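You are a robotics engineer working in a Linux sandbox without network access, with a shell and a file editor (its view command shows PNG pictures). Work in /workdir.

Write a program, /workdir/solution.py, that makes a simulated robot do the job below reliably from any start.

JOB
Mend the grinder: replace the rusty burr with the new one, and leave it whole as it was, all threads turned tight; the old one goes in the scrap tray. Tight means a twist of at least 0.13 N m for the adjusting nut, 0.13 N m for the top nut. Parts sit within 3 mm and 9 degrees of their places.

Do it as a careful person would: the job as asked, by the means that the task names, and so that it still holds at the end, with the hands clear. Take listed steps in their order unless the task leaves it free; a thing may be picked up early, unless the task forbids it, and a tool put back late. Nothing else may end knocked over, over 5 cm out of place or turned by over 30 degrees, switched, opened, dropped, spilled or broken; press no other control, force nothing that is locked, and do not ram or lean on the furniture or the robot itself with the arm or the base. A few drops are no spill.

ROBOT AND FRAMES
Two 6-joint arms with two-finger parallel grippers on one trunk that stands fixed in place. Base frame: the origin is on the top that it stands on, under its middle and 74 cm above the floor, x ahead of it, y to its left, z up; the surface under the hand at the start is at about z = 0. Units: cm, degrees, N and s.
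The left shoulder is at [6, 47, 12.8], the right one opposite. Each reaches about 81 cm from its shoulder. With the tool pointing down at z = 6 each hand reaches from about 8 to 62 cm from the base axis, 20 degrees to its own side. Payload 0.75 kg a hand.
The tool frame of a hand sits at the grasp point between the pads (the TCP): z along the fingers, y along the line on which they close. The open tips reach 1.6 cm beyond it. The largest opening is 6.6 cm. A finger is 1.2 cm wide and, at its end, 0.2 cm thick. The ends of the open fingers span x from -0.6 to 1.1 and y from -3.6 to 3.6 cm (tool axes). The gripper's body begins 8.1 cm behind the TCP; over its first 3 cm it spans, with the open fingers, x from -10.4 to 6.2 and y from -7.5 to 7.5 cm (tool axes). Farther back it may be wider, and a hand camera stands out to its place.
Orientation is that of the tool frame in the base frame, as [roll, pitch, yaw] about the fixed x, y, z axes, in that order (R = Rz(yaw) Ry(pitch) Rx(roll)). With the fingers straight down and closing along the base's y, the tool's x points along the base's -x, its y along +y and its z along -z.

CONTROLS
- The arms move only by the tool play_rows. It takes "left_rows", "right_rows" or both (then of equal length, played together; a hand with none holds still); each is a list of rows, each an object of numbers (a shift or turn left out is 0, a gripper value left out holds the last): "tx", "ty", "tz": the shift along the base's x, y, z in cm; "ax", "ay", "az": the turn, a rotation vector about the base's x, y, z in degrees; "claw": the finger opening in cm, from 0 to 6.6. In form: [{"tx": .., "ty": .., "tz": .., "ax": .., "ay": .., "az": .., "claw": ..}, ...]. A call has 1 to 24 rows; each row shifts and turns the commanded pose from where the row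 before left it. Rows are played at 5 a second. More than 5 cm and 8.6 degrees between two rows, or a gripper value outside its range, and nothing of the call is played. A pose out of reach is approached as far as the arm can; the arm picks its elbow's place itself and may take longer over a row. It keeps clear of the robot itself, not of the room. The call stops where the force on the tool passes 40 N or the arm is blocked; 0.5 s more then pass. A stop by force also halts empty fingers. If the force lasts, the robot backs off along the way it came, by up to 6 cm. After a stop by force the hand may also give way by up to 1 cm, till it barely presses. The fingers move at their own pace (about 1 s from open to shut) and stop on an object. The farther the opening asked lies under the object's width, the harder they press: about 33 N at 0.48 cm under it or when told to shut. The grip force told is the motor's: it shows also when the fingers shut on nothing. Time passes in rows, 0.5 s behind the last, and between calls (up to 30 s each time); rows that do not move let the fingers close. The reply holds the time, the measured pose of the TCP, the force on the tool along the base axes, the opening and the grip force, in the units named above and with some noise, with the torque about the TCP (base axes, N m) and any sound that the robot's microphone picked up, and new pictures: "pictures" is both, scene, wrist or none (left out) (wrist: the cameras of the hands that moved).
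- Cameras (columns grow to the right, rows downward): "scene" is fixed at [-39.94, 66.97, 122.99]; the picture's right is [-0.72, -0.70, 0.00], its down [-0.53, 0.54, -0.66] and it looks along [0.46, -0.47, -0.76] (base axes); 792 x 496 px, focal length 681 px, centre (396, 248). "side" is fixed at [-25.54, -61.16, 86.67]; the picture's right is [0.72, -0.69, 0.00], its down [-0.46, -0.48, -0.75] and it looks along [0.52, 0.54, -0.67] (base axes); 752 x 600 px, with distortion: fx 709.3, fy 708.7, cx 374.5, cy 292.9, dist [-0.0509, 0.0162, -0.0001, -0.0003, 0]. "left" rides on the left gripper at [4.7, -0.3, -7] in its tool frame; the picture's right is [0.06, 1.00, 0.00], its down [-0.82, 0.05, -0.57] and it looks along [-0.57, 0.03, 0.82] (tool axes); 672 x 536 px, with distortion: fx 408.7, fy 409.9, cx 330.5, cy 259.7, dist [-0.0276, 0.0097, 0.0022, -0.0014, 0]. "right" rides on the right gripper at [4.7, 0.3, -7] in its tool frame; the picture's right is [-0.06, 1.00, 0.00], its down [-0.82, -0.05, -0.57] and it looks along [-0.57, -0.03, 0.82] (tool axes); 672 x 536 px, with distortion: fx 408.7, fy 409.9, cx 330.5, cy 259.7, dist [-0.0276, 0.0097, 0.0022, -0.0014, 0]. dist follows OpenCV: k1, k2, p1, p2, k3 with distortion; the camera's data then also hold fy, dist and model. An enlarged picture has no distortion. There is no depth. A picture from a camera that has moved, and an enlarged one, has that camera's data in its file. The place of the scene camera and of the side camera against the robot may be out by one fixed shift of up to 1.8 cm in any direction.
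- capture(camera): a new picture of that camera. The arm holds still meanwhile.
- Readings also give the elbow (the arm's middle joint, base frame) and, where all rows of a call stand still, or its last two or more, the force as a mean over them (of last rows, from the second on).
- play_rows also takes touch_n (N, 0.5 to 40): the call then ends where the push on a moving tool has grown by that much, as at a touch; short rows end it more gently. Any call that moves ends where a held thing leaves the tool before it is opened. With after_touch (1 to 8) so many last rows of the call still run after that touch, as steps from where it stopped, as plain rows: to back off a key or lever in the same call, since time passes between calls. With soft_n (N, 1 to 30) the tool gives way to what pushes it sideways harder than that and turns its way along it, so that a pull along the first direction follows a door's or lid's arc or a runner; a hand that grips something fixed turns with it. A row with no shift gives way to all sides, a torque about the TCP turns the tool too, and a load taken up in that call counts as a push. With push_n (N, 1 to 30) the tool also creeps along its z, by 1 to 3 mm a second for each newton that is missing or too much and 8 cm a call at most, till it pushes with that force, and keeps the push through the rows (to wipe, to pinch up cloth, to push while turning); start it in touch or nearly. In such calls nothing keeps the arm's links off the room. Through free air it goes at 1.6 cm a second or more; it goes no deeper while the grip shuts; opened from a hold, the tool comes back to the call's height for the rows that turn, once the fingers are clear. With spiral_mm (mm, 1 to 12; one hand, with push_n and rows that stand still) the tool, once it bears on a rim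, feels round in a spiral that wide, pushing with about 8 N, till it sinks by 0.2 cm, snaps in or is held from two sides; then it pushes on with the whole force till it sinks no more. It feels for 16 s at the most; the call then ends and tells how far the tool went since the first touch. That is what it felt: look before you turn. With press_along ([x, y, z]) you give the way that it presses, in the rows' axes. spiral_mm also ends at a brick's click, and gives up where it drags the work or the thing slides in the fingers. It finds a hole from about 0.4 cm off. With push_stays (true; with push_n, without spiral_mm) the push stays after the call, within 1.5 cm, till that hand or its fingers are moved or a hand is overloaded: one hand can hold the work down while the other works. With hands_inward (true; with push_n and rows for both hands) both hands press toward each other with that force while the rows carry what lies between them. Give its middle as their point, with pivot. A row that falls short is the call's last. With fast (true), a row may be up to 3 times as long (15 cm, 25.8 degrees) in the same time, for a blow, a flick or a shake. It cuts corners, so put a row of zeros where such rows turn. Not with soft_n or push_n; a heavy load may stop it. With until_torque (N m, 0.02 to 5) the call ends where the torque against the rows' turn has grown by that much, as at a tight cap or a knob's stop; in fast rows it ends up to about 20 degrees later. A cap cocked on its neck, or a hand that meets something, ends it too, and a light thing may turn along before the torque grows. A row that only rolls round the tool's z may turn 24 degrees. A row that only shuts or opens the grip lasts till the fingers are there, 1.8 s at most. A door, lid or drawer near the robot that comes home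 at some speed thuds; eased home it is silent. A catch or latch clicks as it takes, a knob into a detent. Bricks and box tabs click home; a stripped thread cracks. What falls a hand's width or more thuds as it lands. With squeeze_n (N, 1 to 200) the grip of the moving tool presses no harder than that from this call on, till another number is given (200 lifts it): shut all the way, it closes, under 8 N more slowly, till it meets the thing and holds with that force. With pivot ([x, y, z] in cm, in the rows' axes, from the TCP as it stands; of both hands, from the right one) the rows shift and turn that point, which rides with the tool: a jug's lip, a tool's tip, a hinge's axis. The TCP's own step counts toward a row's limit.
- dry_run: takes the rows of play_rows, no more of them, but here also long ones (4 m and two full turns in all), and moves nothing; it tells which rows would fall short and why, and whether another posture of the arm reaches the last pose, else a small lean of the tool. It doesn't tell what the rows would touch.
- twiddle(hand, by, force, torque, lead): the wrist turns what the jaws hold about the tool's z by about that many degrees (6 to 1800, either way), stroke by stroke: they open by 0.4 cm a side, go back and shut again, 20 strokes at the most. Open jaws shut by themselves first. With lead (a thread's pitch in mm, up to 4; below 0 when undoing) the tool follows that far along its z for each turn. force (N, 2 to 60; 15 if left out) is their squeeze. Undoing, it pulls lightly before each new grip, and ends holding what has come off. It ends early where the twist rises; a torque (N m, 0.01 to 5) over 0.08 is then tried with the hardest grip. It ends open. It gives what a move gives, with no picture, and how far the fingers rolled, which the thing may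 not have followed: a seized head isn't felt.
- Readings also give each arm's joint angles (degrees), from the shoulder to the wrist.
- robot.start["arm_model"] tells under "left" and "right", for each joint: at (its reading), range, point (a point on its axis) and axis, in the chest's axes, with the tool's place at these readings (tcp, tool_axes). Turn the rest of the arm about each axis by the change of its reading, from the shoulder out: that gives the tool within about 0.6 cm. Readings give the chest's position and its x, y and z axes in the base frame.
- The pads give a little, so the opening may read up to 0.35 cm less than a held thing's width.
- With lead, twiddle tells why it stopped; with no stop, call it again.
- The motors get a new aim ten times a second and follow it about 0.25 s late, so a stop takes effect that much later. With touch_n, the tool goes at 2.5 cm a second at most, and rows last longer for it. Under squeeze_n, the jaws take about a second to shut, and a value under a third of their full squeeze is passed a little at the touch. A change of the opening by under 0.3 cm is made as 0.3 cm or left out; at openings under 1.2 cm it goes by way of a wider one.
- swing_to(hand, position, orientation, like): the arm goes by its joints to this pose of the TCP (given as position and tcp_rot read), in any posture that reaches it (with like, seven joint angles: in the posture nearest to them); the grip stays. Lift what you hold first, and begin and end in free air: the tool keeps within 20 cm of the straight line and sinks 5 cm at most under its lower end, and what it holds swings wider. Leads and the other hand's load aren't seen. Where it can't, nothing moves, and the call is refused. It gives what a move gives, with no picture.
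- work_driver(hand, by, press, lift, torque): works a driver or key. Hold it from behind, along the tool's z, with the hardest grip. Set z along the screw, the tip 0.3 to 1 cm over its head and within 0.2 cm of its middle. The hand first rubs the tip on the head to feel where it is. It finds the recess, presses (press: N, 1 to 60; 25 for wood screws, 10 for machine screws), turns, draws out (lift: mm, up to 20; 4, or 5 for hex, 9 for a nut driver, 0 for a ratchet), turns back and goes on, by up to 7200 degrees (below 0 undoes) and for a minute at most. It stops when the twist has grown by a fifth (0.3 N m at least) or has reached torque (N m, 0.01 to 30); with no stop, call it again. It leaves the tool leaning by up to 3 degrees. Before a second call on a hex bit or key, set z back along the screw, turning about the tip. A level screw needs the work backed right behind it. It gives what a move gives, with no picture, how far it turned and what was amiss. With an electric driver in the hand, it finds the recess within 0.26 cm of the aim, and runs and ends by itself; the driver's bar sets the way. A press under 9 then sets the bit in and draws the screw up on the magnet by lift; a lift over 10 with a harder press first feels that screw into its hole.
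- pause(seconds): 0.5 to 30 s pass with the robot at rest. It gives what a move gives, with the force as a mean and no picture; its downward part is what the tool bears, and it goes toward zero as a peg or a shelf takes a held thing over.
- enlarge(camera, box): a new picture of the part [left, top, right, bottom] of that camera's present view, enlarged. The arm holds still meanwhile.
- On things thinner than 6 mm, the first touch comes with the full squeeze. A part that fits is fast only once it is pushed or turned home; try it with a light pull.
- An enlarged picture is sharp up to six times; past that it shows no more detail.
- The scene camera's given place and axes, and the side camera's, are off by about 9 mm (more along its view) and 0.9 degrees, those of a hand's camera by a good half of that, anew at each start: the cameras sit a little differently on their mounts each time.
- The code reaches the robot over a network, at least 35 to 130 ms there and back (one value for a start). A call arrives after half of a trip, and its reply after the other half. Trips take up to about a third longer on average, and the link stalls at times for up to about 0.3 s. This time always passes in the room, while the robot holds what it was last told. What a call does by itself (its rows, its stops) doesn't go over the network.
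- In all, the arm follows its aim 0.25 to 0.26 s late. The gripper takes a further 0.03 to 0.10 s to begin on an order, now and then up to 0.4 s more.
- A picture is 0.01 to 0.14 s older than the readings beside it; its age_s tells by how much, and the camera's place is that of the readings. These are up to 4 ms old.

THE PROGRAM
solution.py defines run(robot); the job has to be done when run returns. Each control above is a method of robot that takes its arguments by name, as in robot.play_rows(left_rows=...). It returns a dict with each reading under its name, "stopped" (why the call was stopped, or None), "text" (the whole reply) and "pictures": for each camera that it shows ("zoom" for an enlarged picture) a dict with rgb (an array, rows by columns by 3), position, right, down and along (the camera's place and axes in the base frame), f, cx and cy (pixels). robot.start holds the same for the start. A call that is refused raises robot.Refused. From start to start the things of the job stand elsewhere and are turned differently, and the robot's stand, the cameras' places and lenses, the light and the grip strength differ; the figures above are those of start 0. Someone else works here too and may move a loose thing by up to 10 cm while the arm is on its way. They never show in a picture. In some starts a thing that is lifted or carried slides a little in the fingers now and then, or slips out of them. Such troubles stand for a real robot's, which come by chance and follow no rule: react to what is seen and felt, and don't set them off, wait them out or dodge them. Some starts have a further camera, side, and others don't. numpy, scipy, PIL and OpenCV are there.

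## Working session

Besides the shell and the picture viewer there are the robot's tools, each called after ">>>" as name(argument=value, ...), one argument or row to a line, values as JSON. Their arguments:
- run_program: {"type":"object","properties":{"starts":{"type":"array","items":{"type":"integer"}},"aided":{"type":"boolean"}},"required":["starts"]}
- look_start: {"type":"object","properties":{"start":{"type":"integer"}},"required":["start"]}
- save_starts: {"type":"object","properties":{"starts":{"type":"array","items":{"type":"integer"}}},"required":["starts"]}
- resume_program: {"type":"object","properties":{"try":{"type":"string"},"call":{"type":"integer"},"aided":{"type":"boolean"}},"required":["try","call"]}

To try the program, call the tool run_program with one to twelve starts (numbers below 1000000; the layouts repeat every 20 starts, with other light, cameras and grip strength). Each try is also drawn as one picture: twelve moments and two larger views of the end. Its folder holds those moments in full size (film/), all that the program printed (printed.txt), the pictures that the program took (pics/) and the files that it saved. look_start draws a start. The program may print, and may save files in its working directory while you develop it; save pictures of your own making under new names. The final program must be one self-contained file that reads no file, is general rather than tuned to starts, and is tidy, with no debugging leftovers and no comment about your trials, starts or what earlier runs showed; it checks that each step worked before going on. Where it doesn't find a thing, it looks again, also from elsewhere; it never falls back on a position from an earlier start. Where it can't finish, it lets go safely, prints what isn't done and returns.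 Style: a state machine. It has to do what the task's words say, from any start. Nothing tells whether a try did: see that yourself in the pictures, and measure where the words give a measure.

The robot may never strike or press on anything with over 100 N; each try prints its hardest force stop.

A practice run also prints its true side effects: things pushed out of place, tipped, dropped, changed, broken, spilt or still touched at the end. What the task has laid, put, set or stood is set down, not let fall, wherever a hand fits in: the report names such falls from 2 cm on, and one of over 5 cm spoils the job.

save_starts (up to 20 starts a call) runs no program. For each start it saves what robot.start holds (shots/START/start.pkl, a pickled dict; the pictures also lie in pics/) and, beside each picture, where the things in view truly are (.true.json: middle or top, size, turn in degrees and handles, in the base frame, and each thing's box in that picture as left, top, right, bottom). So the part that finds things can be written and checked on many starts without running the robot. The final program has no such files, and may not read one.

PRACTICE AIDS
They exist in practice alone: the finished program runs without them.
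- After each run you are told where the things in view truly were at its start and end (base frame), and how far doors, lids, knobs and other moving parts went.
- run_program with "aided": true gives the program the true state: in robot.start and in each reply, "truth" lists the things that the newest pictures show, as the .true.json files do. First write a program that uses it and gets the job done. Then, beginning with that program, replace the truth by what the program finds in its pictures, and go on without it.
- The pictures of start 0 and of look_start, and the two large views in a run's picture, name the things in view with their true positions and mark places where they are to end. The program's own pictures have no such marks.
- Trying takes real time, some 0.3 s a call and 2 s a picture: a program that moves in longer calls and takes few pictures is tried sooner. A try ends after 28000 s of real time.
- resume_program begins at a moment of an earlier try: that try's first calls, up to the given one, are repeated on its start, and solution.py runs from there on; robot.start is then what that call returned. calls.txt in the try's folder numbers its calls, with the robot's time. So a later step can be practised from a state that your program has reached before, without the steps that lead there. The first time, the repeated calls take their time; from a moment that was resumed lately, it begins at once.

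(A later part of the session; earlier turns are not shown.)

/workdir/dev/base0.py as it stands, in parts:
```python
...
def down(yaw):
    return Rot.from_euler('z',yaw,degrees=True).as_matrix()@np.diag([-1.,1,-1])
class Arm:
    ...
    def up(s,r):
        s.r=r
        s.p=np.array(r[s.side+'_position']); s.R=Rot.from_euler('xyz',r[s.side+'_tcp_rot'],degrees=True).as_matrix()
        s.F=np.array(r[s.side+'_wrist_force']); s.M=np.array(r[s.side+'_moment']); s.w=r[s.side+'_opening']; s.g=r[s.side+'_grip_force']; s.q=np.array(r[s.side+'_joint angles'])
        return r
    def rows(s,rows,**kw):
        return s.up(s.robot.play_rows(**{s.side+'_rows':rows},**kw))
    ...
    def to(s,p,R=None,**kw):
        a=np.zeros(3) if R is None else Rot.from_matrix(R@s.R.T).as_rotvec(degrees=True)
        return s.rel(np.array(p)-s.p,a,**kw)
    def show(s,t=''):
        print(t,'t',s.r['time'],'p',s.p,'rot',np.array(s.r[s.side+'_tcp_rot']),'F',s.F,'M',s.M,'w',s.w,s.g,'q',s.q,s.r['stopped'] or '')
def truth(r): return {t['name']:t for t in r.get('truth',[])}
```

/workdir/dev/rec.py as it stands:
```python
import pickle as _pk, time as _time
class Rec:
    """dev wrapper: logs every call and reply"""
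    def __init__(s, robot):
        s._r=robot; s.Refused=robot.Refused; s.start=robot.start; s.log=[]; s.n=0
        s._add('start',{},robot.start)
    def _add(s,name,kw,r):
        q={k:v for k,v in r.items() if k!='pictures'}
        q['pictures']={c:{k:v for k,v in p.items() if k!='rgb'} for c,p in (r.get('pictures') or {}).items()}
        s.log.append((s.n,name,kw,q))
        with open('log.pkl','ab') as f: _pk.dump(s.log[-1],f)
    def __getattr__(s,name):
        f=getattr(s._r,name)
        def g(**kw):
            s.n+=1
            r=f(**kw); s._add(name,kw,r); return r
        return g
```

```bash
cd /workdir; head -c 7500 runs/003_start3/printed.txt; ls runs/003_start3/pics; cat > dev/sheet.py <<'E'
import sys,cv2,numpy as np
# sheet.py out cols width files...
out,cols,w=sys.argv[1],int(sys.argv[2]),int(sys.argv[3])
ims=[]
for f in sys.argv[4:]:
    im=cv2.imread(f); h=int(w*0.8); s=min(w/im.shape[1],h/im.shape[0]); im=cv2.resize(im,None,fx=s,fy=s,interpolation=cv2.INTER_AREA)
    c=np.zeros((h,w,3),np.uint8); c[:im.shape[0],:im.shape[1]]=im[:h,:w]
    cv2.putText(c,f.split('/')[-1][:-4],(3,14),0,0.45,(0,255,255),1); ims.append(c)
while len(ims)%cols: ims.append(ims[0]*0)
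cv2.imwrite(out,np.vstack([np.hstack(ims[j:j+cols]) for j in range(0,len(ims),cols)]),[1,90])
E
python3 dev/sheet.py v/a.jpg 3 520 $(ls runs/003_start3/pics/*_left.png | tail -11 | head -9)
```

```text
 t 0.0 p [28.56 20.84 31.75] rot [179.4  -0.6 179.8] F [-0.1 -0.3  0.2] M [-0.05  0.03  0.02] w 6.6 0.1 q [ 49.2   0.5   0.   72.1   0.1 108.3  49. ] 
to t 2.2 p [27.36 11.49 27.88] rot [-179.3   -0.9  121.2] F [-2.2  4.7 -2. ] M [ 0.14  0.02 -0.01] w 6.6 0.0 q [ 58.6  13.2   0.   63.    0.8 104.8  -0.1] 
time: 2.2
left_position: [27.36, 11.49, 27.88]
left_tcp_rot: [-179.3, -0.9, 121.2]
left_wrist_force: [-2.2, 4.7, -2.0]
left_moment: [0.14, 0.02, -0.01]
left_opening: 6.6
left_grip_force: 0.0
left_joint angles: [58.6, 13.2, 0.0, 63.0, 0.8, 104.8, -0.1]
left_elbow: [12.6, 36.2, 40.7]
right_position: [30.03, -47.05, 32.43]
right_tcp_rot: [-179.7, -0.8, -179.9]
right_wrist_force: [0.2, -0.1, 0.0]
right_moment: [0.05, -0.03, 0.05]
right_opening: 6.6
right_grip_force: 0.1
right_joint angles: [0.1, -19.2, 0.0, 91.1, -0.3, 108.9, -0.1]
right_elbow: [1.8, -47.0, 43.11]
left joints allow a turn about the tool's z of: [170.0, -170.0]
chest position: [0.0, 0.02, 12.79]
chest axes: [[1.0, 0.0, 0.0], [0.0, 1.0, 0.0], [0.0, 0.0, 1.0]]
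['stopped', 'text', 'time', 'left_position', 'left_tcp_rot', 'left_wrist_force', 'left_moment', 'left_opening', 'left_grip_force', 'left_joint angles', 'left_elbow', 'right_position', 'right_tcp_rot', 'right_wrist_force', 'right_moment', 'right_opening', 'right_grip_force', 'right_joint angles', 'right_elbow', "left joints allow a turn about the tool's z of", 'chest position', 'chest axes', 'truth', 'pictures']
to t 3.0 p [27.57 11.07 27.94] rot [-179.8   -0.1  120.9] F [-2.1  4.5 -3.1] M [0.07 0.14 0.  ] w 6.6 0.1 q [ 58.9  13.7   0.   62.1   0.2 104.4  -0.2] 
to t 3.9 p [27.64 10.99 28.08] rot [180.    0.2 120.9] F [-1.6  2.9 -1.4] M [0.08 0.11 0.  ] w 6.6 0.1 q [ 59.   13.7   0.   61.8   0.  104.3  -0.1] 
to t 4.7 p [27.58 10.84 27.88] rot [180.    0.3 120.9] F [ 2.5 -3.1  3.4] M [ 0.08  0.09 -0.06] w 6.6 0.0 q [ 59.2  13.7   0.   62.2   0.  103.8   0. ] 
tx1 t 5.5 p [27.58 10.84 27.88] rot [180.    0.3 120.9] F [-1.1  1.2 -0.8] M [ 0.    0.08 -0.06] w 6.6 0.0 q [ 59.2  13.7   0.   62.2   0.  103.8   0. ] 
tx1 t 6.3 p [27.58 10.84 27.88] rot [180.    0.3 120.9] F [-0.4  1.5 -1.2] M [ 0.03  0.06 -0.01] w 6.6 0.1 q [ 59.2  13.7   0.   62.2   0.  103.8   0. ] 
tx1 t 7.1 p [27.59 10.82 27.88] rot [180.    0.4 120.9] F [0.1 0.1 0.8] M [ 0.08  0.1  -0.03] w 6.6 0.1 q [ 59.2  13.7   0.   62.2   0.  103.7   0. ] 
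tx1 t 7.8 p [27.62 10.84 27.88] rot [-180.     0.4  120.8] F [-0.4  0.7  0.9] M [ 0.02  0.1  -0.02] w 6.6 0.2 q [ 59.1  13.7   0.   62.2   0.  103.7  -0.1] 
tx1 t 8.6 p [27.65 10.86 27.84] rot [-180.     0.4  120.8] F [-1.5  2.9 -3.1] M [0.   0.07 0.01] w 6.6 0.1 q [ 59.1  13.7   0.   62.3   0.  103.7  -0.1] 
tx1 t 9.4 p [27.81 10.87 27.9 ] rot [-180.     0.5  120.8] F [-3.2  5.1 -2.8] M [-0.04  0.04 -0.06] w 6.6 0.1 q [ 58.9  13.8   0.   62.    0.  103.7  -0.3] 
tx-1 t 10.2 p [27.86 10.85 27.92] rot [-180.     0.6  120.8] F [-2.1  3.3 -2.8] M [-0.04  0.04  0.02] w 6.6 0.1 q [ 58.8  13.9   0.   61.9   0.  103.7  -0.4] 
tx-1 t 10.9 p [27.86 10.84 27.92] rot [-180.     0.6  120.9] F [-1.3  2.4 -1.2] M [-0.03  0.05 -0.04] w 6.6 0.0 q [ 58.8  13.9   0.   61.9   0.  103.7  -0.3] 
tx-1 t 11.7 p [27.86 10.84 27.92] rot [-180.     0.6  120.9] F [ 0.8 -1.   1.1] M [-0.01  0.04 -0.02] w 6.6 0.1 q [ 58.8  13.9   0.   61.9   0.  103.7  -0.3] 
tx-1 t 12.5 p [27.79 10.83 27.85] rot [-180.     0.5  120.9] F [ 1.7 -3.1  2.8] M [0.01 0.08 0.  ] w 6.6 0.0 q [ 58.9  13.9   0.   62.    0.  103.7  -0.2] 
tx-1 t 13.3 p [27.62 10.75 27.78] rot [180.    0.3 120.9] F [ 2.3 -2.7  2.5] M [0.1  0.08 0.  ] w 6.6 0.0 q [ 59.2  13.9   0.   62.1   0.  103.7   0. ] 
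tx-1 t 14.1 p [27.56 10.74 27.68] rot [180.    0.2 120.9] F [ 1.8 -2.9  2.5] M [ 0.09  0.13 -0.01] w 6.6 0.0 q [ 59.3  13.9   0.   62.3   0.  103.6   0.1] 
ty1 t 14.8 p [27.54 10.77 27.49] rot [-180.     0.   120.9] F [ 3.1 -5.   2.9] M [ 0.1   0.07 -0.01] w 6.6 0.1 q [ 59.3  13.9   0.   62.6   0.  103.5   0.1] 
ty1 t 15.6 p [27.54 10.77 27.49] rot [-180.     0.   120.9] F [ 3.1 -4.8  2.1] M [ 0.05  0.11 -0.05] w 6.6 0.2 q [ 59.3  13.9   0.   62.6   0.  103.5   0.1] 
ty1 t 16.4 p [27.51 10.84 27.36] rot [-180.    -0.3  120.9] F [ 3.3 -5.4  3.5] M [0.07 0.07 0.02] w 6.6 0.1 q [ 59.3  13.8   0.   63.    0.  103.5   0.1] 
ty1 t 17.2 p [27.46 10.91 27.33] rot [-180.    -0.3  120.8] F [ 2.5 -6.   3.6] M [0.12 0.13 0.01] w 6.6 0.1 q [ 59.3  13.7   0.   63.3   0.  103.3   0. ] 
ty1 t 17.9 p [27.41 10.99 27.38] rot [-180.    -0.3  120.8] F [ 2.5 -6.4  3.9] M [ 0.08  0.14 -0.03] w 6.6 0.0 q [ 59.3  13.5   0.   63.5   0.  103.3   0. ] 
ty1 t 18.7 p [27.37 11.06 27.4 ] rot [-180.    -0.2  120.8] F [ 4.  -5.3  2.3] M [0.12 0.12 0.02] w 6.6 0.0 q [ 59.3  13.2   0.   63.9   0.  103.2   0. ] 
ty-1 t 19.5 p [27.37 11.06 27.4 ] rot [-180.    -0.2  120.8] F [ 3.3 -4.9  2.6] M [0.11 0.1  0.01] w 6.6 0.1 q [ 59.3  13.2   0.   63.9   0.  103.2   0. ] 
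ty-1 t 20.3 p [27.37 11.06 27.4 ] rot [-180.    -0.2  120.8] F [ 0.1 -2.5  1.1] M [0.05 0.06 0.04] w 6.6 0.0 q [ 59.3  13.2   0.   63.9   0.  103.2   0. ] 
ty-1 t 21.1 p [27.37 11.06 27.4 ] rot [-180.    -0.2  120.8] F [ 0.1 -0.3 -1.6] M [-0.01  0.01 -0.03] w 6.6 0.0 q [ 59.3  13.2   0.   63.9   0.  103.2   0. ] 
ty-1 t 21.9 p [27.37 11.06 27.41] rot [-180.    -0.2  120.8] F [-0.9  0.2 -0.6] M [-0.04  0.   -0.03] w 6.6 0.1 q [ 59.3  13.2   0.   63.9   0.  103.2   0. ] 
ty-1 t 22.6 p [27.39 11.06 27.6 ] rot [179.8   0.  120.8] F [-1.3  3.8 -2.2] M [-0.13 -0.03 -0.04] w 6.6 0.1 q [ 59.4  13.2   0.   63.5  -0.2 103.3   0.1] 
ty-1 t 23.4 p [27.4  10.99 27.82] rot [179.8   0.3 120.8] F [-1.1  4.1 -3.1] M [-0.14  0.   -0.01] w 6.6 0.1 q [ 59.4  13.2   0.   63.1  -0.2 103.5   0.1] 
tz1 t 24.2 p [27.37 10.95 28.11] rot [179.8   0.5 120.8] F [-2.4  4.9 -4.2] M [-0.13 -0.03 -0.07] w 6.6 0.1 q [ 59.4  13.2   0.   62.4  -0.2 103.9   0.1] 
tz1 t 24.9 p [27.34 10.98 28.11] rot [179.8   0.4 120.8] F [-2.3  3.8 -3.4] M [-0.09 -0.03  0.  ] w 6.6 0.0 q [ 59.4  13.2   0.   62.4  -0.2 104.    0.1] 
tz1 t 25.7 p [27.33 11.02 28.2 ] rot [179.8   0.4 120.8] F [-2.   3.1 -3. ] M [-0.12 -0.01 -0.02] w 6.6 0.1 q [ 59.4  13.2   0.   62.2  -0.2 104.2   0.1] 
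tz1 t 26.5 p [27.31 11.01 28.38] rot [179.8   0.5 120.8] F [-3.   5.4 -3.7] M [-0.1  -0.04  0.  ] w 6.6 0.0 q [ 59.5  13.3   0.   61.8  -0.2 104.5   0.2] 
tz1 t 27.3 p [27.34 11.   28.43] rot [179.8   0.4 120.8] F [-3.5  4.  -3.8] M [-0.12 -0.04  0.01] w 6.6 0.1 q [ 59.5  13.4   0.   61.5  -0.2 104.7   0.2] 
tz1 t 28.1 p [27.35 10.92 28.62] rot [179.8   0.5 120.8] F [-2.8  4.2 -3.7] M [-0.13  0.02 -0.02] w 6.6 0.0 q [ 59.5  13.7   0.   60.8  -0.2 105.1   0.2] 
tz-1 t 28.9 p [27.36 10.92 28.62] rot [179.8   0.5 120.8] F [-0.2  0.8  0.5] M [0.07 0.09 0.01] w 6.6 0.0 q [ 59.5  13.7   0.   60.8  -0.2 105.1   0.2] 
tz-1 t 29.6 p [27.38 10.88 28.62] rot [179.8   0.6 120.8] F [ 0.3 -0.6  2.4] M [0.1  0.09 0.01] w 6.6 0.1 q [ 59.5  13.7   0.   60.7  -0.2 105.    0.2] 
tz-1 t 30.4 p [27.42 10.83 28.56] rot [179.8   0.7 120.8] F [ 0.7 -1.9  2.2] M [ 0.11  0.09 -0.01] w 6.6 0.1 q [ 59.5  13.7   0.   60.9  -0.2 104.8   0.2] 
tz-1 t 31.2 p [27.4  10.87 28.33] rot [179.8   0.4 120.8] F [ 1.7 -2.3  2.4] M [0.1  0.15 0.  ] w 6.6 0.0 q [ 59.5  13.7   0.   61.3  -0.2 104.6   0.2] 
tz-1 t 32.0 p [27.41 10.85 28.08] rot [179.8   0.3 120.8] F [ 1.1 -3.2  1.6] M [0.13 0.1  0.  ] w 6.6 0.0 q [ 59.5  13.7   0.   61.8  -0.2 104.3   0.2] 
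tz-1 t 32.8 p [27.41 10.85 28.08] rot [179.8   0.3 120.8] F [ 1.6 -2.6  1.8] M [ 0.11  0.09 -0.04] w 6.6 0.1 q [ 59.5  13.7   0.   61.8  -0.2 10000_left.json
000_left.png
000_right.json
000_right.png
000_scene.json
000_scene.png
000_side.json
000_side.png
005_left.json
005_left.png
051_left.json
051_left.png
055_left.json
055_left.png
058_left.json
058_left.png
062_left.json
062_left.png
064_left.json
064_left.png
066_left.json
066_left.png
069_left.json
069_left.png
073_left.json
073_left.png
075_left.json
075_left.png
078_left.json
078_left.png
079_scene.json
079_scene.png
```

View /workdir/v/a.jpg

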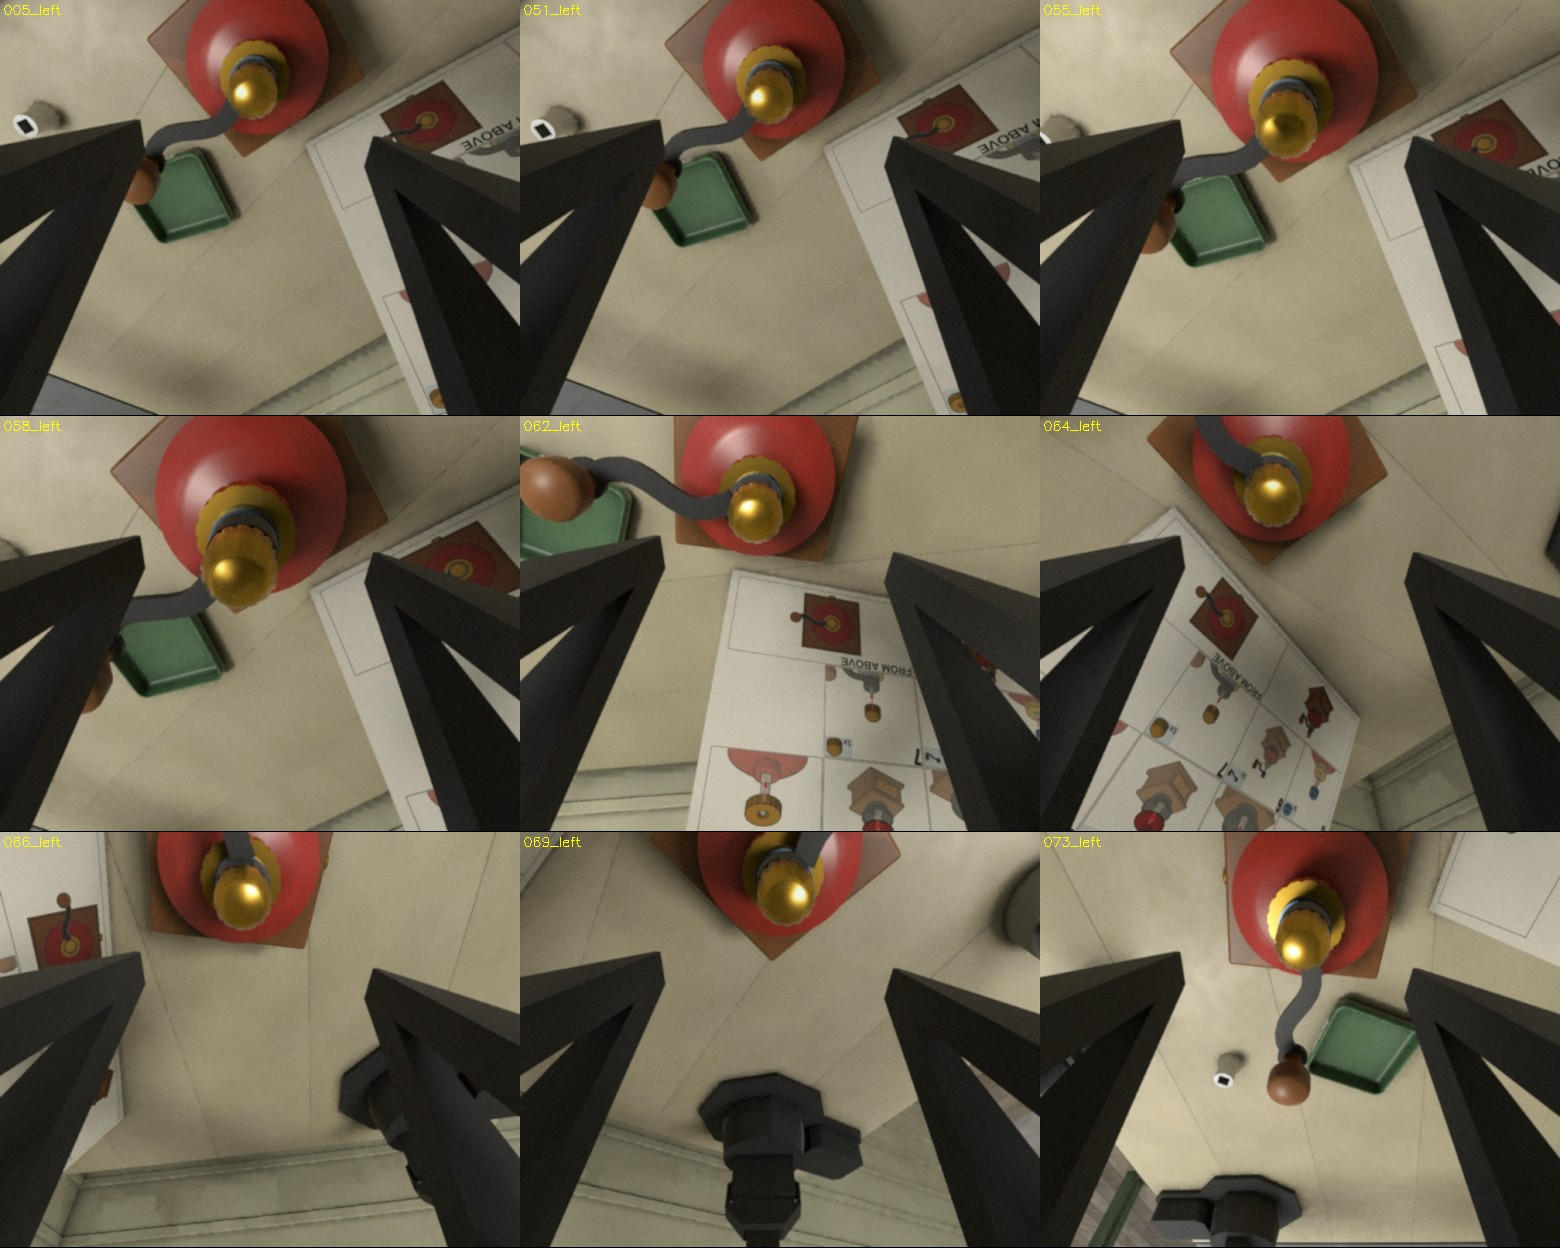

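```bash
cd /workdir; cat > dev/e2.py <<'E'
def run(robot):
    robot=Rec(robot)
    T=truth(robot.start); c=np.array(T['top nut']['centre'])
    for side,sy in (('left',47),('right',-47)):
        A=Arm(robot,side); A.up(robot.pause(seconds=0.5))
        # fingers over bare table
        p=np.array([28,-28.,20]) if side=='right' else np.array([20,30.,30])
        yaw=np.degrees(np.arctan2(p[1]-sy,p[0]-6))
        if side=='left': yaw=-90
        A.to(p,down(yaw)); A.show()
        for w in (6.6,5,3.5,2,1.2,0):
            A.rows([{'claw':w}]); A.rows([{},{}]); A.show('w')
            robot.capture(camera=side)
            if w in (6.6,2,0): robot.enlarge(camera=side,box=[150,60,510,340])
        A.rows([{'claw':6.6}])
        A.to([25,sy*0.9,32],down(0))
    for cam in ('scene','side'):
        P=robot.start['pictures'][cam]
        def pr(x):
            d=np.array(x)-P['position']; return P['cx']+P['f']*d@P['right']/(d@P['along']),P['cy']+P['f']*d@P['down']/(d@P['along'])
        for z,h in ((9,85),(16.5,35)):
            u,v=pr([c[0],c[1],z]); robot.enlarge(camera=cam,box=[int(u-h),int(v-h),int(u+h),int(v+h)])
    A=Arm(robot,'left'); A.up(robot.pause(seconds=0.5))
    yaw0=np.degrees(np.arctan2(c[1]-47,c[0]-6))
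    for dy in (-150,-100,-50,0,50,100,150):
        for back,z in ((0,24),(6,27)):
            R=down(yaw0+dy)
            p=np.array([c[0],c[1],z])+R[:,0]*back
            A.to(p,R); A.to(p,R); A.show(); robot.capture(camera='left')
    for dy in (-40,0,40):
        for tilt in (-25,25):
            R=down(yaw0+dy)@Rot.from_euler('y',tilt,degrees=True).as_matrix()
            p=np.array([c[0],c[1],14])-R[:,2]*13+R[:,0]*5
            p[2]=max(p[2],24)
            A.to(p,R); A.to(p,R); A.show(); robot.capture(camera='left')
E
cat dev/rec.py dev/base0.py dev/e2.py > solution.py
```

```text
(no output)
```

>>> run_program(
  starts=[3,5],
  aided=true,
)

```text
start 3: the program ran to its end; ended at 94 s after 115 calls; force stops 0; side effects: none; picture: runs/004_start3/film.png
truly, at the start (base frame, cm): grinder middle [27.2, 11.2, 9.3], turned -105.0 degrees; burr middle [12.9, -10.0, 1.8], turned -121.0 degrees; hopper cover middle [27.5, 11.1, 12.2], turned -105.0 degrees; locking collar middle [27.5, 11.1, 15.5], turned -105.0 degrees; grinder crank middle [26.4, 7.0, 17.9], turned -105.0 degrees; adjusting nut middle [27.5, 11.1, 14.6], turned -105.0 degrees; top nut middle [27.5, 11.1, 18.4], turned -105.0 degrees; boxmill scrap top [30.6, -9.0, 0.4], turned -120.0 degrees; leaflet middle [53.7, 23.5, 13.3], turned -108.0 degrees; scrap tray middle [30.6, -9.0, 1.1], turned -120.0 degrees
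truly, at the end (base frame, cm): grinder middle [27.2, 11.2, 9.3], turned -105.0 degrees; burr middle [12.9, -10.0, 1.8], turned -121.0 degrees; hopper cover middle [27.5, 11.1, 12.2], turned -105.0 degrees; locking collar middle [27.5, 11.1, 15.5], turned -105.0 degrees; grinder crank middle [26.4, 7.0, 17.9], turned -105.0 degrees; adjusting nut middle [27.5, 11.1, 14.6], turned -105.0 degrees; top nut middle [27.5, 11.1, 18.4], turned -105.0 degrees; boxmill scrap top [30.6, -9.0, 0.4], turned -120.0 degrees; leaflet middle [53.7, 23.5, 13.3], turned -108.0 degrees; scrap tray middle [30.6, -9.0, 1.1], turned -120.0 degrees
 6.56 0.0 q [ 53.1   2.7   0.   81.8   0.7  97.3 174.5] 
 t 53.7 p [27.95 17.71 25.43] rot [179.    1.7 -58.3] F [-2.   3.  -1.2] M [-0.06 -0.06 -0.02] w 6.56 0.1 q [ 52.7   2.7   0.   81.8   0.9  97.3 174.4] 
 t 55.3 p [28.13 17.83 25.42] rot [178.7   1.6 -57.8] F [-1.1  2.6 -1.4] M [-0.02 -0.1  -0.01] w 6.56 0.0 q [ 52.2   2.7   0.   81.8   1.1  97.3 174.4] 
 t 56.9 p [28.3  17.94 25.38] rot [178.5   1.7 -57.5] F [-3.   3.  -2.3] M [-0.04 -0.05 -0.04] w 6.56 0.0 q [ 51.8   2.8   0.   81.8   1.3  97.3 174.4] 
 t 58.6 p [28.52 18.06 25.39] rot [178.3   1.7 -57. ] F [-2.5  2.8 -1.3] M [-0.06 -0.08 -0.03] w 6.56 0.0 q [ 51.3   2.8   0.   81.7   1.5  97.3 174.4] 
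 t 63.4 p [27.64 10.67 23.66] rot [179.4  -0.3 170.7] F [ 3.2 -4.3  1.7] M [0.08 0.11 0.  ] w 6.56 0.0 q [59.3 13.3  0.  71.1 -0.1 96.4 50. ] 
 t 65.4 p [21.53 12.21 27.04] rot [179.8   0.1 170.8] F [ 0.7 -0.8 -0.4] M [-0.09 -0.05 -0.05] w 6.56 0.1 q [66.1  5.   0.  75.7 -0.2 99.4 56.8] 
 t 68.3 p [27.63 11.11 23.95] rot [ 179.9    0.2 -138.6] F [-2.4  3.8 -1.3] M [0.14 0.04 0.03] w 6.56 0.0 q [ 59.   12.1   0.   72.1  -0.1  96.  100.3] 
 t 70.3 p [23.11  7.04 27.  ] rot [-179.8    0.1 -139.2] F [-0.9  3.2 -1.3] M [-0.13 -0.03  0.  ] w 6.56 0.0 q [ 66.8  16.5   0.   59.8  -0.1 103.5 107.5] 
 t 73.2 p [27.5  11.2  23.92] rot [-179.9    0.   -88.8] F [ 2.9 -6.   1.6] M [ 0.13  0.04 -0.03] w 6.56 0.1 q [ 59.1  11.6   0.   72.8  -0.1  95.5 150.2] 
 t 75.2 p [27.65  5.18 27.01] rot [180.   -0.1 -88.9] F [-3.3  6.8 -3.8] M [-0.1  -0.04  0.  ] w 6.56 0.2 q [ 62.6  26.6   0.   43.8   0.1 109.4 153.7] 
 t 77.5 p [27.91  7.14 25.79] rot [175.2   2.4 -66.3] F [ 3.9 -7.3  2.9] M [ 0.12  0.01 -0.04] w 6.56 0.0 q [ 59.2  23.7   0.   51.2   4.7 108.  174.3] 
 t 79.2 p [28.15  7.38 25.83] rot [175.    2.4 -65.9] F [ 4.  -6.9  3.5] M [ 0.13  0.   -0.02] w 6.56 0.1 q [ 58.8  23.5   0.   51.5   4.9 107.9 174.3] 
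 t 85.0 p [22.39 19.72 24.06] rot [-179.6   24.8  121.2] F [ 0.9 -2.5  1.7] M [ 0.13  0.01 -0.01] w 6.56 0.1 q [ 58.8 -23.6   0.  114.5   0.5  64.4  -0.3] 
 t 87.9 p [27.3  11.53 27.27] rot [-179.6  -16.9  120.7] F [-3.7  6.3 -4.7] M [-0.25 -0.19  0.  ] w 6.56 0.1 q [ 58.9  26.5   0.   45.3   0.3 125.2  -0.2] 
 t 90.9 p [17.88 14.4  24.01] rot [179.7  25.3 160.7] F [-0.2 -4.9  1.3] M [0.14 0.02 0.08] w 6.56 0.1 q [ 82.8 -11.    0.  103.5 -23.2  76.9  66.7] 
 t 93.7 p [27.88 11.08 27.68] rot [-179.4  -20.7  162.1] F [-4.6  5.7 -4.9] M [-0.34 -0.27  0.12] w 6.56 0.1 q [ 52.9  27.5   0.   43.7  15.  124.8  41.9]

start 5: the program ran to its end; ended at 96 s after 115 calls; force stops 0; side effects: none; picture: runs/004_start5/film.png
truly, at the start (base frame, cm): grinder middle [21.6, 11.5, 9.3], turned -104.0 degrees; burr middle [17.2, -12.3, 1.8], turned 40.0 degrees; hopper cover middle [21.9, 11.5, 12.2], turned -104.0 degrees; locking collar middle [21.9, 11.5, 15.5], turned -104.0 degrees; grinder crank middle [20.9, 7.4, 17.9], turned -104.0 degrees; adjusting nut middle [21.9, 11.5, 14.6], turned -104.0 degrees; top nut middle [21.9, 11.5, 18.4], turned -104.0 degrees; boxmill scrap top [27.9, -11.3, 0.4], turned -88.0 degrees; leaflet middle [52.0, 25.3, 13.3], turned -98.0 degrees; scrap tray middle [27.9, -11.3, 1.1], turned -88.0 degrees
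truly, at the end (base frame, cm): grinder middle [21.6, 11.5, 9.3], turned -104.0 degrees; burr middle [17.2, -12.3, 1.8], turned 40.0 degrees; hopper cover middle [21.9, 11.5, 12.2], turned -104.0 degrees; locking collar middle [21.9, 11.5, 15.5], turned -104.0 degrees; grinder crank middle [20.9, 7.4, 17.9], turned -104.0 degrees; adjusting nut middle [21.9, 11.5, 14.6], turned -104.0 degrees; top nut middle [21.9, 11.5, 18.4], turned -104.0 degrees; boxmill scrap top [27.9, -11.3, 0.4], turned -88.0 degrees; scrap tray middle [27.9, -11.3, 1.1], turned -88.0 degrees; leaflet middle [52.0, 25.3, 13.3], turned -98.0 degrees
.9 -1.2] M [0.11 0.04 0.02] w 6.6 0.1 q [ 58.9  -2.6   0.   88.3   0.5  96.  175.3] 
 t 54.6 p [23.64 17.98 25.35] rot [178.8   1.5 -62.8] F [-1.9  2.6 -1.3] M [0.15 0.01 0.02] w 6.6 0.0 q [ 58.1  -2.6   0.   88.3   1.1  95.9 175.4] 
 t 56.3 p [23.79 18.04 25.42] rot [178.8   1.4 -62.6] F [-0.9  1.2 -1.2] M [0.15 0.05 0.01] w 6.6 0.1 q [ 57.8  -2.6   0.   88.1   1.1  95.9 175.2] 
 t 58.1 p [24.04 18.04 25.39] rot [178.5   1.5 -62.1] F [-0.4  0.4 -0.4] M [0.14 0.02 0.02] w 6.6 0.0 q [ 57.3  -2.3   0.   87.8   1.3  96.  175.3] 
 t 59.8 p [24.24 18.16 25.39] rot [178.5   1.4 -61.7] F [-0.3 -0.2  0.5] M [ 0.14  0.07 -0.04] w 6.6 0.1 q [ 56.9  -2.3   0.   87.8   1.4  96.  175.3] 
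 t 64.8 p [22.05 11.19 23.95] rot [180.   -0.5 164.1] F [ 1.7 -2.6  1.2] M [0.1  0.08 0.01] w 6.6 0.1 q [65.7  6.7  0.  79.5  0.4 94.2 49.7] 
 t 66.9 p [16.12 13.19 26.99] rot [179.5   0.1 164.2] F [ 0.2 -2.2  0.3] M [-0.1  -0.06  0.02] w 6.6 0.0 q [73.5 -0.5  0.  82.7 -0.3 98.2 57.6] 
 t 69.8 p [22.04 11.49 23.94] rot [ 179.9    0.3 -145.5] F [-2.7  2.9 -2.6] M [-0.02 -0.05  0.06] w 6.6 0.0 q [ 65.8   6.    0.   80.4  -0.2  93.8 100.3] 
 t 71.8 p [16.93  8.01 26.98] rot [ 180.    -0.2 -145.7] F [-0.8  1.  -0.6] M [-0.03 -0.05  0.01] w 6.6 0.1 q [ 74.2   9.8   0.   69.4   0.2 100.7 108.5] 
 t 74.8 p [21.89 11.55 23.88] rot [-179.8    0.3  -95.4] F [ 1.1 -5.2  1.9] M [ 0.15 -0.01 -0.01] w 6.6 0.1 q [ 66.    5.8   0.   80.8  -0.3  93.5 150.6] 
 t 76.9 p [21.36  5.44 27.06] rot [179.7   0.1 -95.8] F [-2.   5.4 -3.9] M [-0.13 -0.06 -0.02] w 6.6 0.1 q [ 69.6  19.    0.   55.9   0.2 105.2 153.9] 
 t 79.2 p [22.09  7.47 25.92] rot [174.7   2.8 -71.6] F [ 2.5 -6.5  1.8] M [0.08 0.02 0.  ] w 6.6 0.2 q [ 65.5  16.9   0.   61.6   5.1 104.8 175.2] 
 t 80.9 p [22.23  7.68 25.9 ] rot [174.7   2.6 -71.1] F [ 3.3 -5.8  3.6] M [ 0.11  0.07 -0.04] w 6.6 0.0 q [ 65.3  16.3   0.   62.4   5.1 104.2 175.3] 
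 t 87.0 p [17.8  20.69 23.96] rot [-179.9   24.9  114.2] F [ 0.9 -2.7  1.3] M [ 0.07  0.07 -0.02] w 6.6 0.0 q [ 65.8 -29.4   0.  119.    0.1  65.6  -0.1] 
 t 90.0 p [21.84 11.59 27.54] rot [179.9 -20.1 114.2] F [-0.7  1.6  0.7] M [ 0.07  0.04 -0.03] w 6.6 0.1 q [ 65.9  22.    0.   52.8  -0.1 125.4   0. ] 
 t 93.1 p [12.96 15.86 24.03] rot [179.5  25.4 154.1] F [ 0.2 -3.5  2.2] M [0.15 0.05 0.05] w 6.6 0.1 q [ 91.7 -15.7   0.  108.  -23.7  78.2  68.8] 
 t 96.0 p [22.8  11.19 27.84] rot [-179.6  -25.1  154.7] F [-3.2  5.3 -2.1] M [-0.09 -0.06  0.06] w 6.6 0.1 q [ 58.1  23.6   0.   50.9  16.9 125.7  40.2]
```

```bash
cd /workdir; ls runs; ls runs/004*/pics | grep png | tr '\n' ' '; python3 dev/sheet.py v/a.jpg 3 520 $(ls runs/004*/pics/*.png | tail -n +5 | head -12)
```

```text
002_start13
003_start3
004_start3
004_start5
000_left.png 000_right.png 000_scene.png 000_side.png 006_left.png 007_zoom.png 010_left.png 013_left.png 017_left.png 018_zoom.png 021_left.png 025_left.png 026_zoom.png 034_right.png 035_zoom.png 039_right.png 042_right.png 046_right.png 047_zoom.png 050_right.png 053_right.png 054_zoom.png 058_zoom.png 059_zoom.png 060_zoom.png 061_zoom.png 066_left.png 069_left.png 072_left.png 076_left.png 079_left.png 082_left.png 085_left.png 089_left.png 093_left.png 096_left.png 099_left.png 103_left.png 106_left.png 110_left.png 113_left.png 116_left.png 120_left.png 123_left.png 127_left.png 130_left.png 000_left.png 000_right.png 000_scene.png 000_side.png 006_left.png 007_zoom.png 010_left.png 013_left.png 017_left.png 018_zoom.png 021_left.png 025_left.png 026_zoom.png 034_right.png 035_zoom.png 039_right.png 042_right.png 046_right.png 047_zoom.png 050_right.png 053_right.png 054_zoom.png 058_zoom.png 059_zoom.png 060_zoom.png 061_zoom.png 066_left.png 069_left.png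 072_left.png 076_left.png 079_left.png 082_left.png 086_left.png 089_left.png 093_left.png 096_left.png 100_left.png 103_left.png 106_left.png 110_left.png 113_left.png 117_left.png 121_left.png 124_left.png 128_left.png 131_left.png 
```

View /workdir/v/a.jpg

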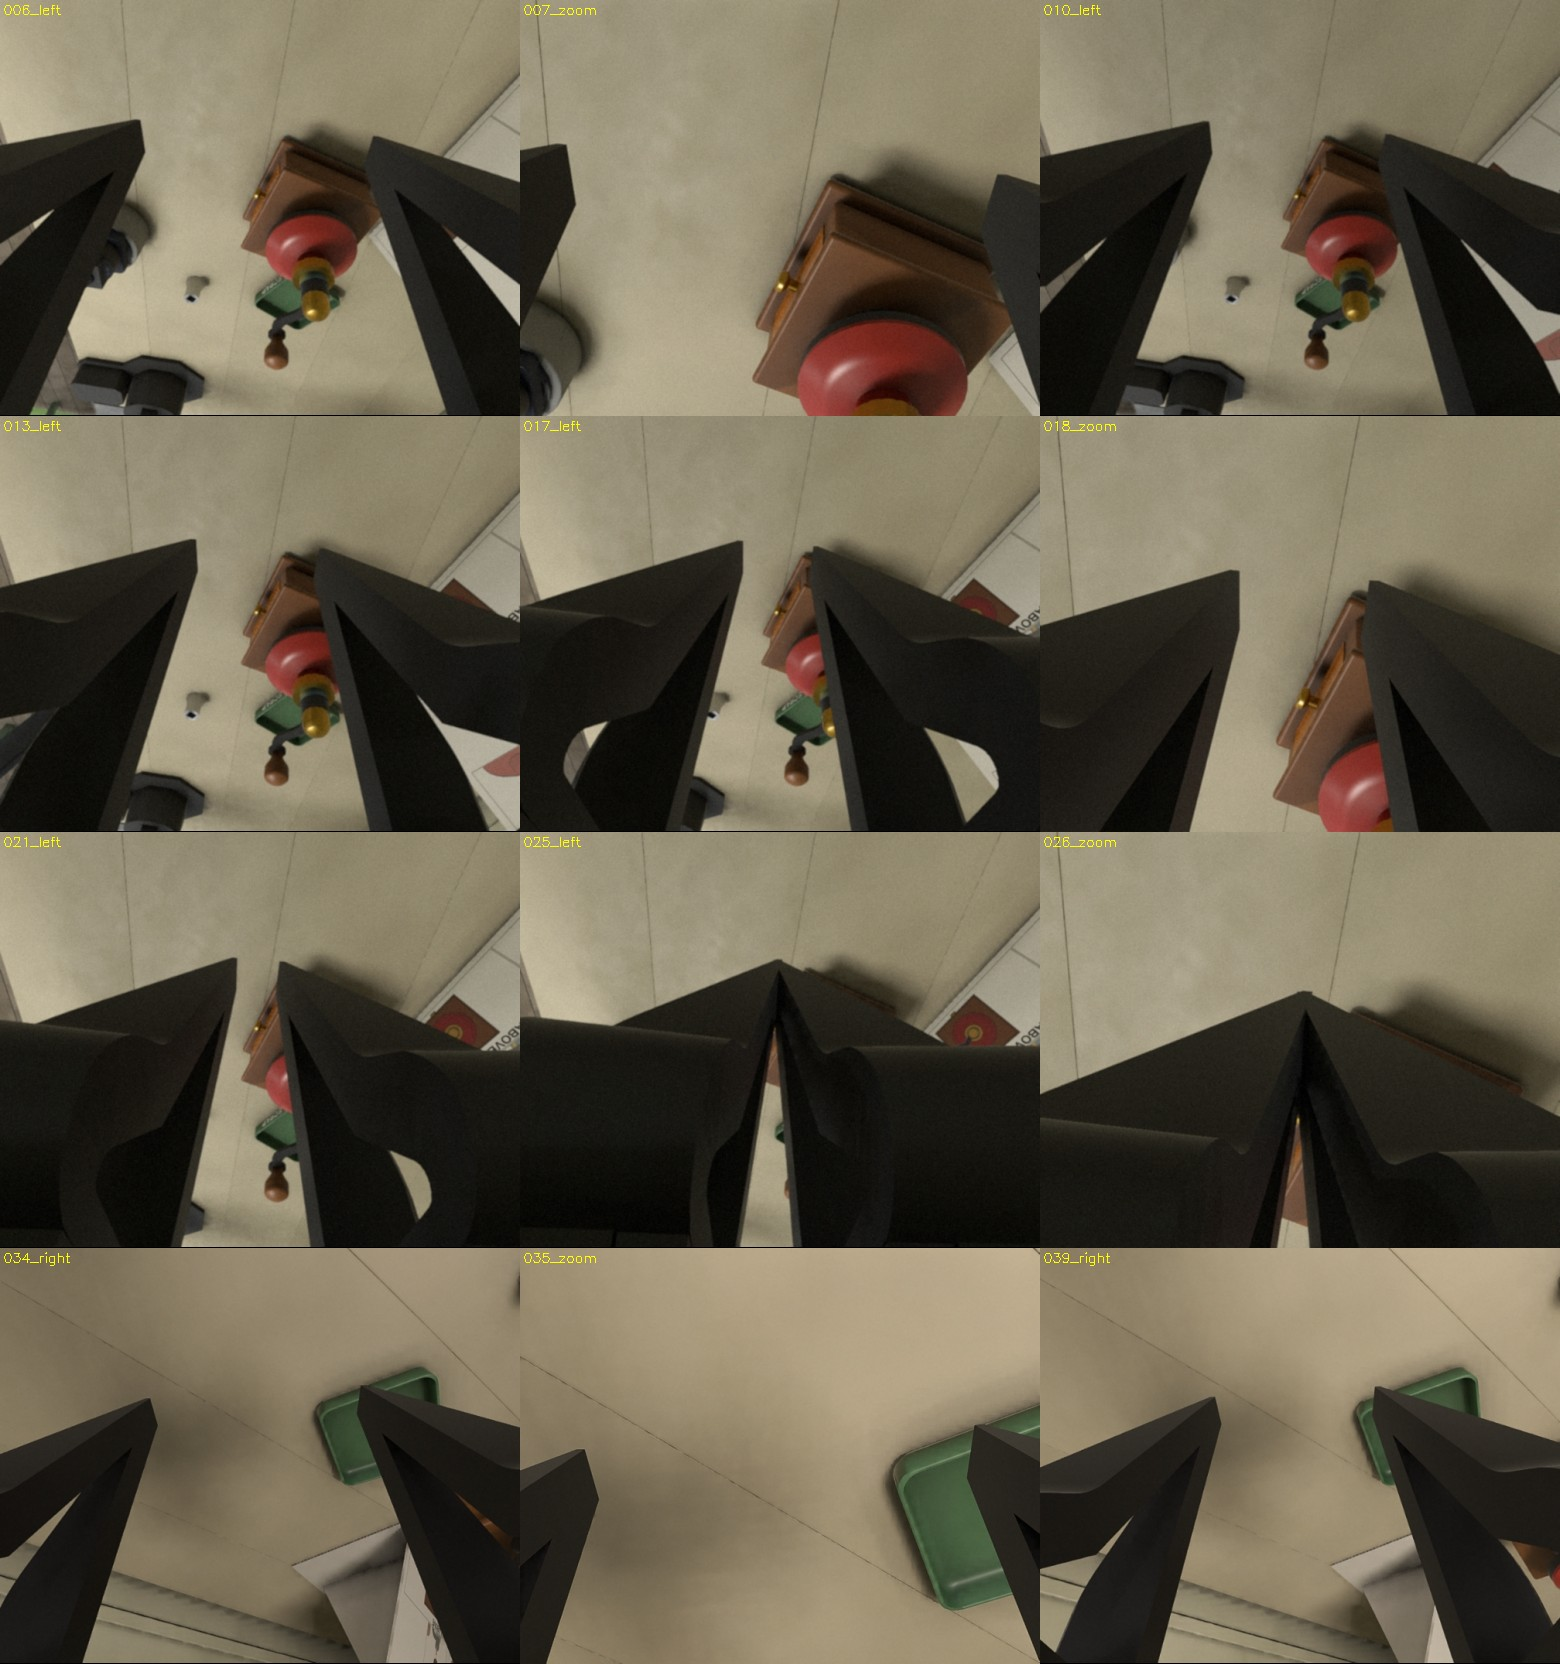

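```bash
cd /workdir; python3 dev/sheet.py v/a.jpg 2 780 runs/004_start5/pics/0{58,59}_zoom.png runs/004_start3/pics/0{60,61}_zoom.png; cat runs/004_start5/pics/059_zoom.json;  cat runs/004_start5/pics/007_zoom.json; cat runs/004_start5/pics/006_left.json
python3 - <<'E'
import pickle,numpy as np,cv2
from scipy.spatial.transform import Rotation as Rot
np.set_printoptions(precision=3,suppress=True,linewidth=170)
for i in range(20):
    s=pickle.load(open(f'/workdir/shots/{i}/start.pkl','rb'))
    o=[]
    for side in ('left','right'):
        P=s['pictures'][side]; R=Rot.from_euler('xyz',s[side+'_tcp_rot'],degrees=True).as_matrix(); p=np.array(s[side+'_position'])
        o+=[R.T@(P['position']-p),R.T@P['along']]
    print(i,*o,P['f'],P['cx'],P['cy'],P['rgb'].shape)
E
```

```text
{"position": [-24.65, -66.91, 78.05], "right": [0.7646, -0.6445, 0.0], "down": [-0.3612, -0.4285, -0.8282], "along": [0.5337, 0.6332, -0.5605], "f": 4828.0, "cx": 1062.1, "cy": 226.7, "age_s": 0.084}{"position": [19.91, 34.59, 37.16], "right": [0.9978, 0.0623, -0.0216], "down": [0.0634, -0.817, 0.5732], "along": [0.0181, -0.5733, -0.8192], "f": 753.4, "cx": 336.0, "cy": 381.1, "age_s": 0.037}{"position": [19.91, 34.59, 37.16], "right": [0.9978, 0.0623, -0.0216], "down": [0.0634, -0.817, 0.5732], "along": [0.0181, -0.5733, -0.8192], "f": 408.7, "cx": 330.5, "cy": 259.7, "fy": 409.9, "dist": [-0.0276, 0.0097, 0.0022, -0.0014, 0], "model": "radial", "age_s": 0.046}0 [ 4.661 -0.292 -7.004] [-0.573  0.035  0.819] [ 4.764  0.098 -7.001] [-0.573 -0.033  0.819] 408.7 330.5 259.7 (536, 672, 3)
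1 [ 4.671 -0.275 -6.993] [-0.574  0.035  0.818] [ 4.77   0.094 -6.986] [-0.574 -0.034  0.818] 408.7 330.5 259.7 (536, 672, 3)
2 [ 4.658 -0.323 -7.002] [-0.573  0.034  0.819] [ 4.758  0.094 -7.004] [-0.574 -0.035  0.818] 408.7 330.5 259.7 (536, 672, 3)
3 [ 4.672 -0.283 -6.985] [-0.573  0.034  0.819] [ 4.768  0.106 -6.994] [-0.574 -0.034  0.818] 408.7 330.5 259.7 (536, 672, 3)
4 [ 4.685 -0.341 -6.995] [-0.573  0.035  0.819] [ 4.736  0.112 -7.013] [-0.572 -0.034  0.82 ] 408.7 330.5 259.7 (536, 672, 3)
5 [ 4.66  -0.275 -6.963] [-0.574  0.034  0.818] [ 4.726  0.096 -7.023] [-0.574 -0.036  0.818] 408.7 330.5 259.7 (536, 672, 3)
6 [ 4.655 -0.299 -7.01 ] [-0.574  0.036  0.818] [ 4.756  0.108 -6.993] [-0.574 -0.034  0.818] 408.7 330.5 259.7 (536, 672, 3)
7 [ 4.674 -0.294 -7.001] [-0.573  0.034  0.819] [ 4.711  0.093 -7.011] [-0.574 -0.034  0.818] 408.7 330.5 259.7 (536, 672, 3)
8 [ 4.658 -0.286 -6.957] [-0.574  0.035  0.818] [ 4.743  0.093 -6.992] [-0.574 -0.034  0.818] 408.7 330.5 259.7 (536, 672, 3)
9 [ 4.612 -0.282 -6.874] [-0.573  0.034  0.819] [ 4.778  0.11  -6.964] [-0.574 -0.034  0.818] 408.7 330.5 259.7 (536, 672, 3)
10 [ 4.705 -0.299 -6.98 ] [-0.574  0.033  0.818] [ 4.751  0.108 -7.011] [-0.574 -0.034  0.818] 408.7 330.5 259.7 (536, 672, 3)
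11 [ 4.681 -0.305 -6.993] [-0.574  0.035  0.818] [ 4.75   0.065 -6.981] [-0.575 -0.033  0.817] 408.7 330.5 259.7 (536, 672, 3)
12 [ 4.695 -0.287 -6.976] [-0.575  0.033  0.817] [ 4.748  0.112 -7.005] [-0.575 -0.036  0.818] 408.7 330.5 259.7 (536, 672, 3)
13 [ 4.675 -0.286 -6.964] [-0.575  0.034  0.817] [ 4.731  0.077 -7.01 ] [-0.575 -0.035  0.817] 408.7 330.5 259.7 (536, 672, 3)
14 [ 4.663 -0.299 -6.994] [-0.574  0.035  0.818] [ 4.726  0.106 -7.003] [-0.574 -0.035  0.818] 408.7 330.5 259.7 (536, 672, 3)
15 [ 4.65  -0.313 -6.993] [-0.574  0.035  0.818] [ 4.738  0.091 -7.009] [-0.574 -0.035  0.818] 408.7 330.5 259.7 (536, 672, 3)
16 [ 4.657 -0.279 -6.982] [-0.574  0.035  0.818] [ 4.75   0.095 -7.001] [-0.575 -0.034  0.818] 408.7 330.5 259.7 (536, 672, 3)
17 [ 4.683 -0.265 -6.995] [-0.573  0.035  0.819] [ 4.758  0.092 -7.004] [-0.573 -0.034  0.819] 408.7 330.5 259.7 (536, 672, 3)
18 [ 4.679 -0.307 -6.984] [-0.573  0.036  0.819] [ 4.772  0.107 -6.983] [-0.573 -0.034  0.819] 408.7 330.5 259.7 (536, 672, 3)
19 [ 4.647 -0.279 -7.002] [-0.573  0.035  0.819] [ 4.77   0.107 -6.991] [-0.574 -0.034  0.818] 408.7 330.5 259.7 (536, 672, 3)
```

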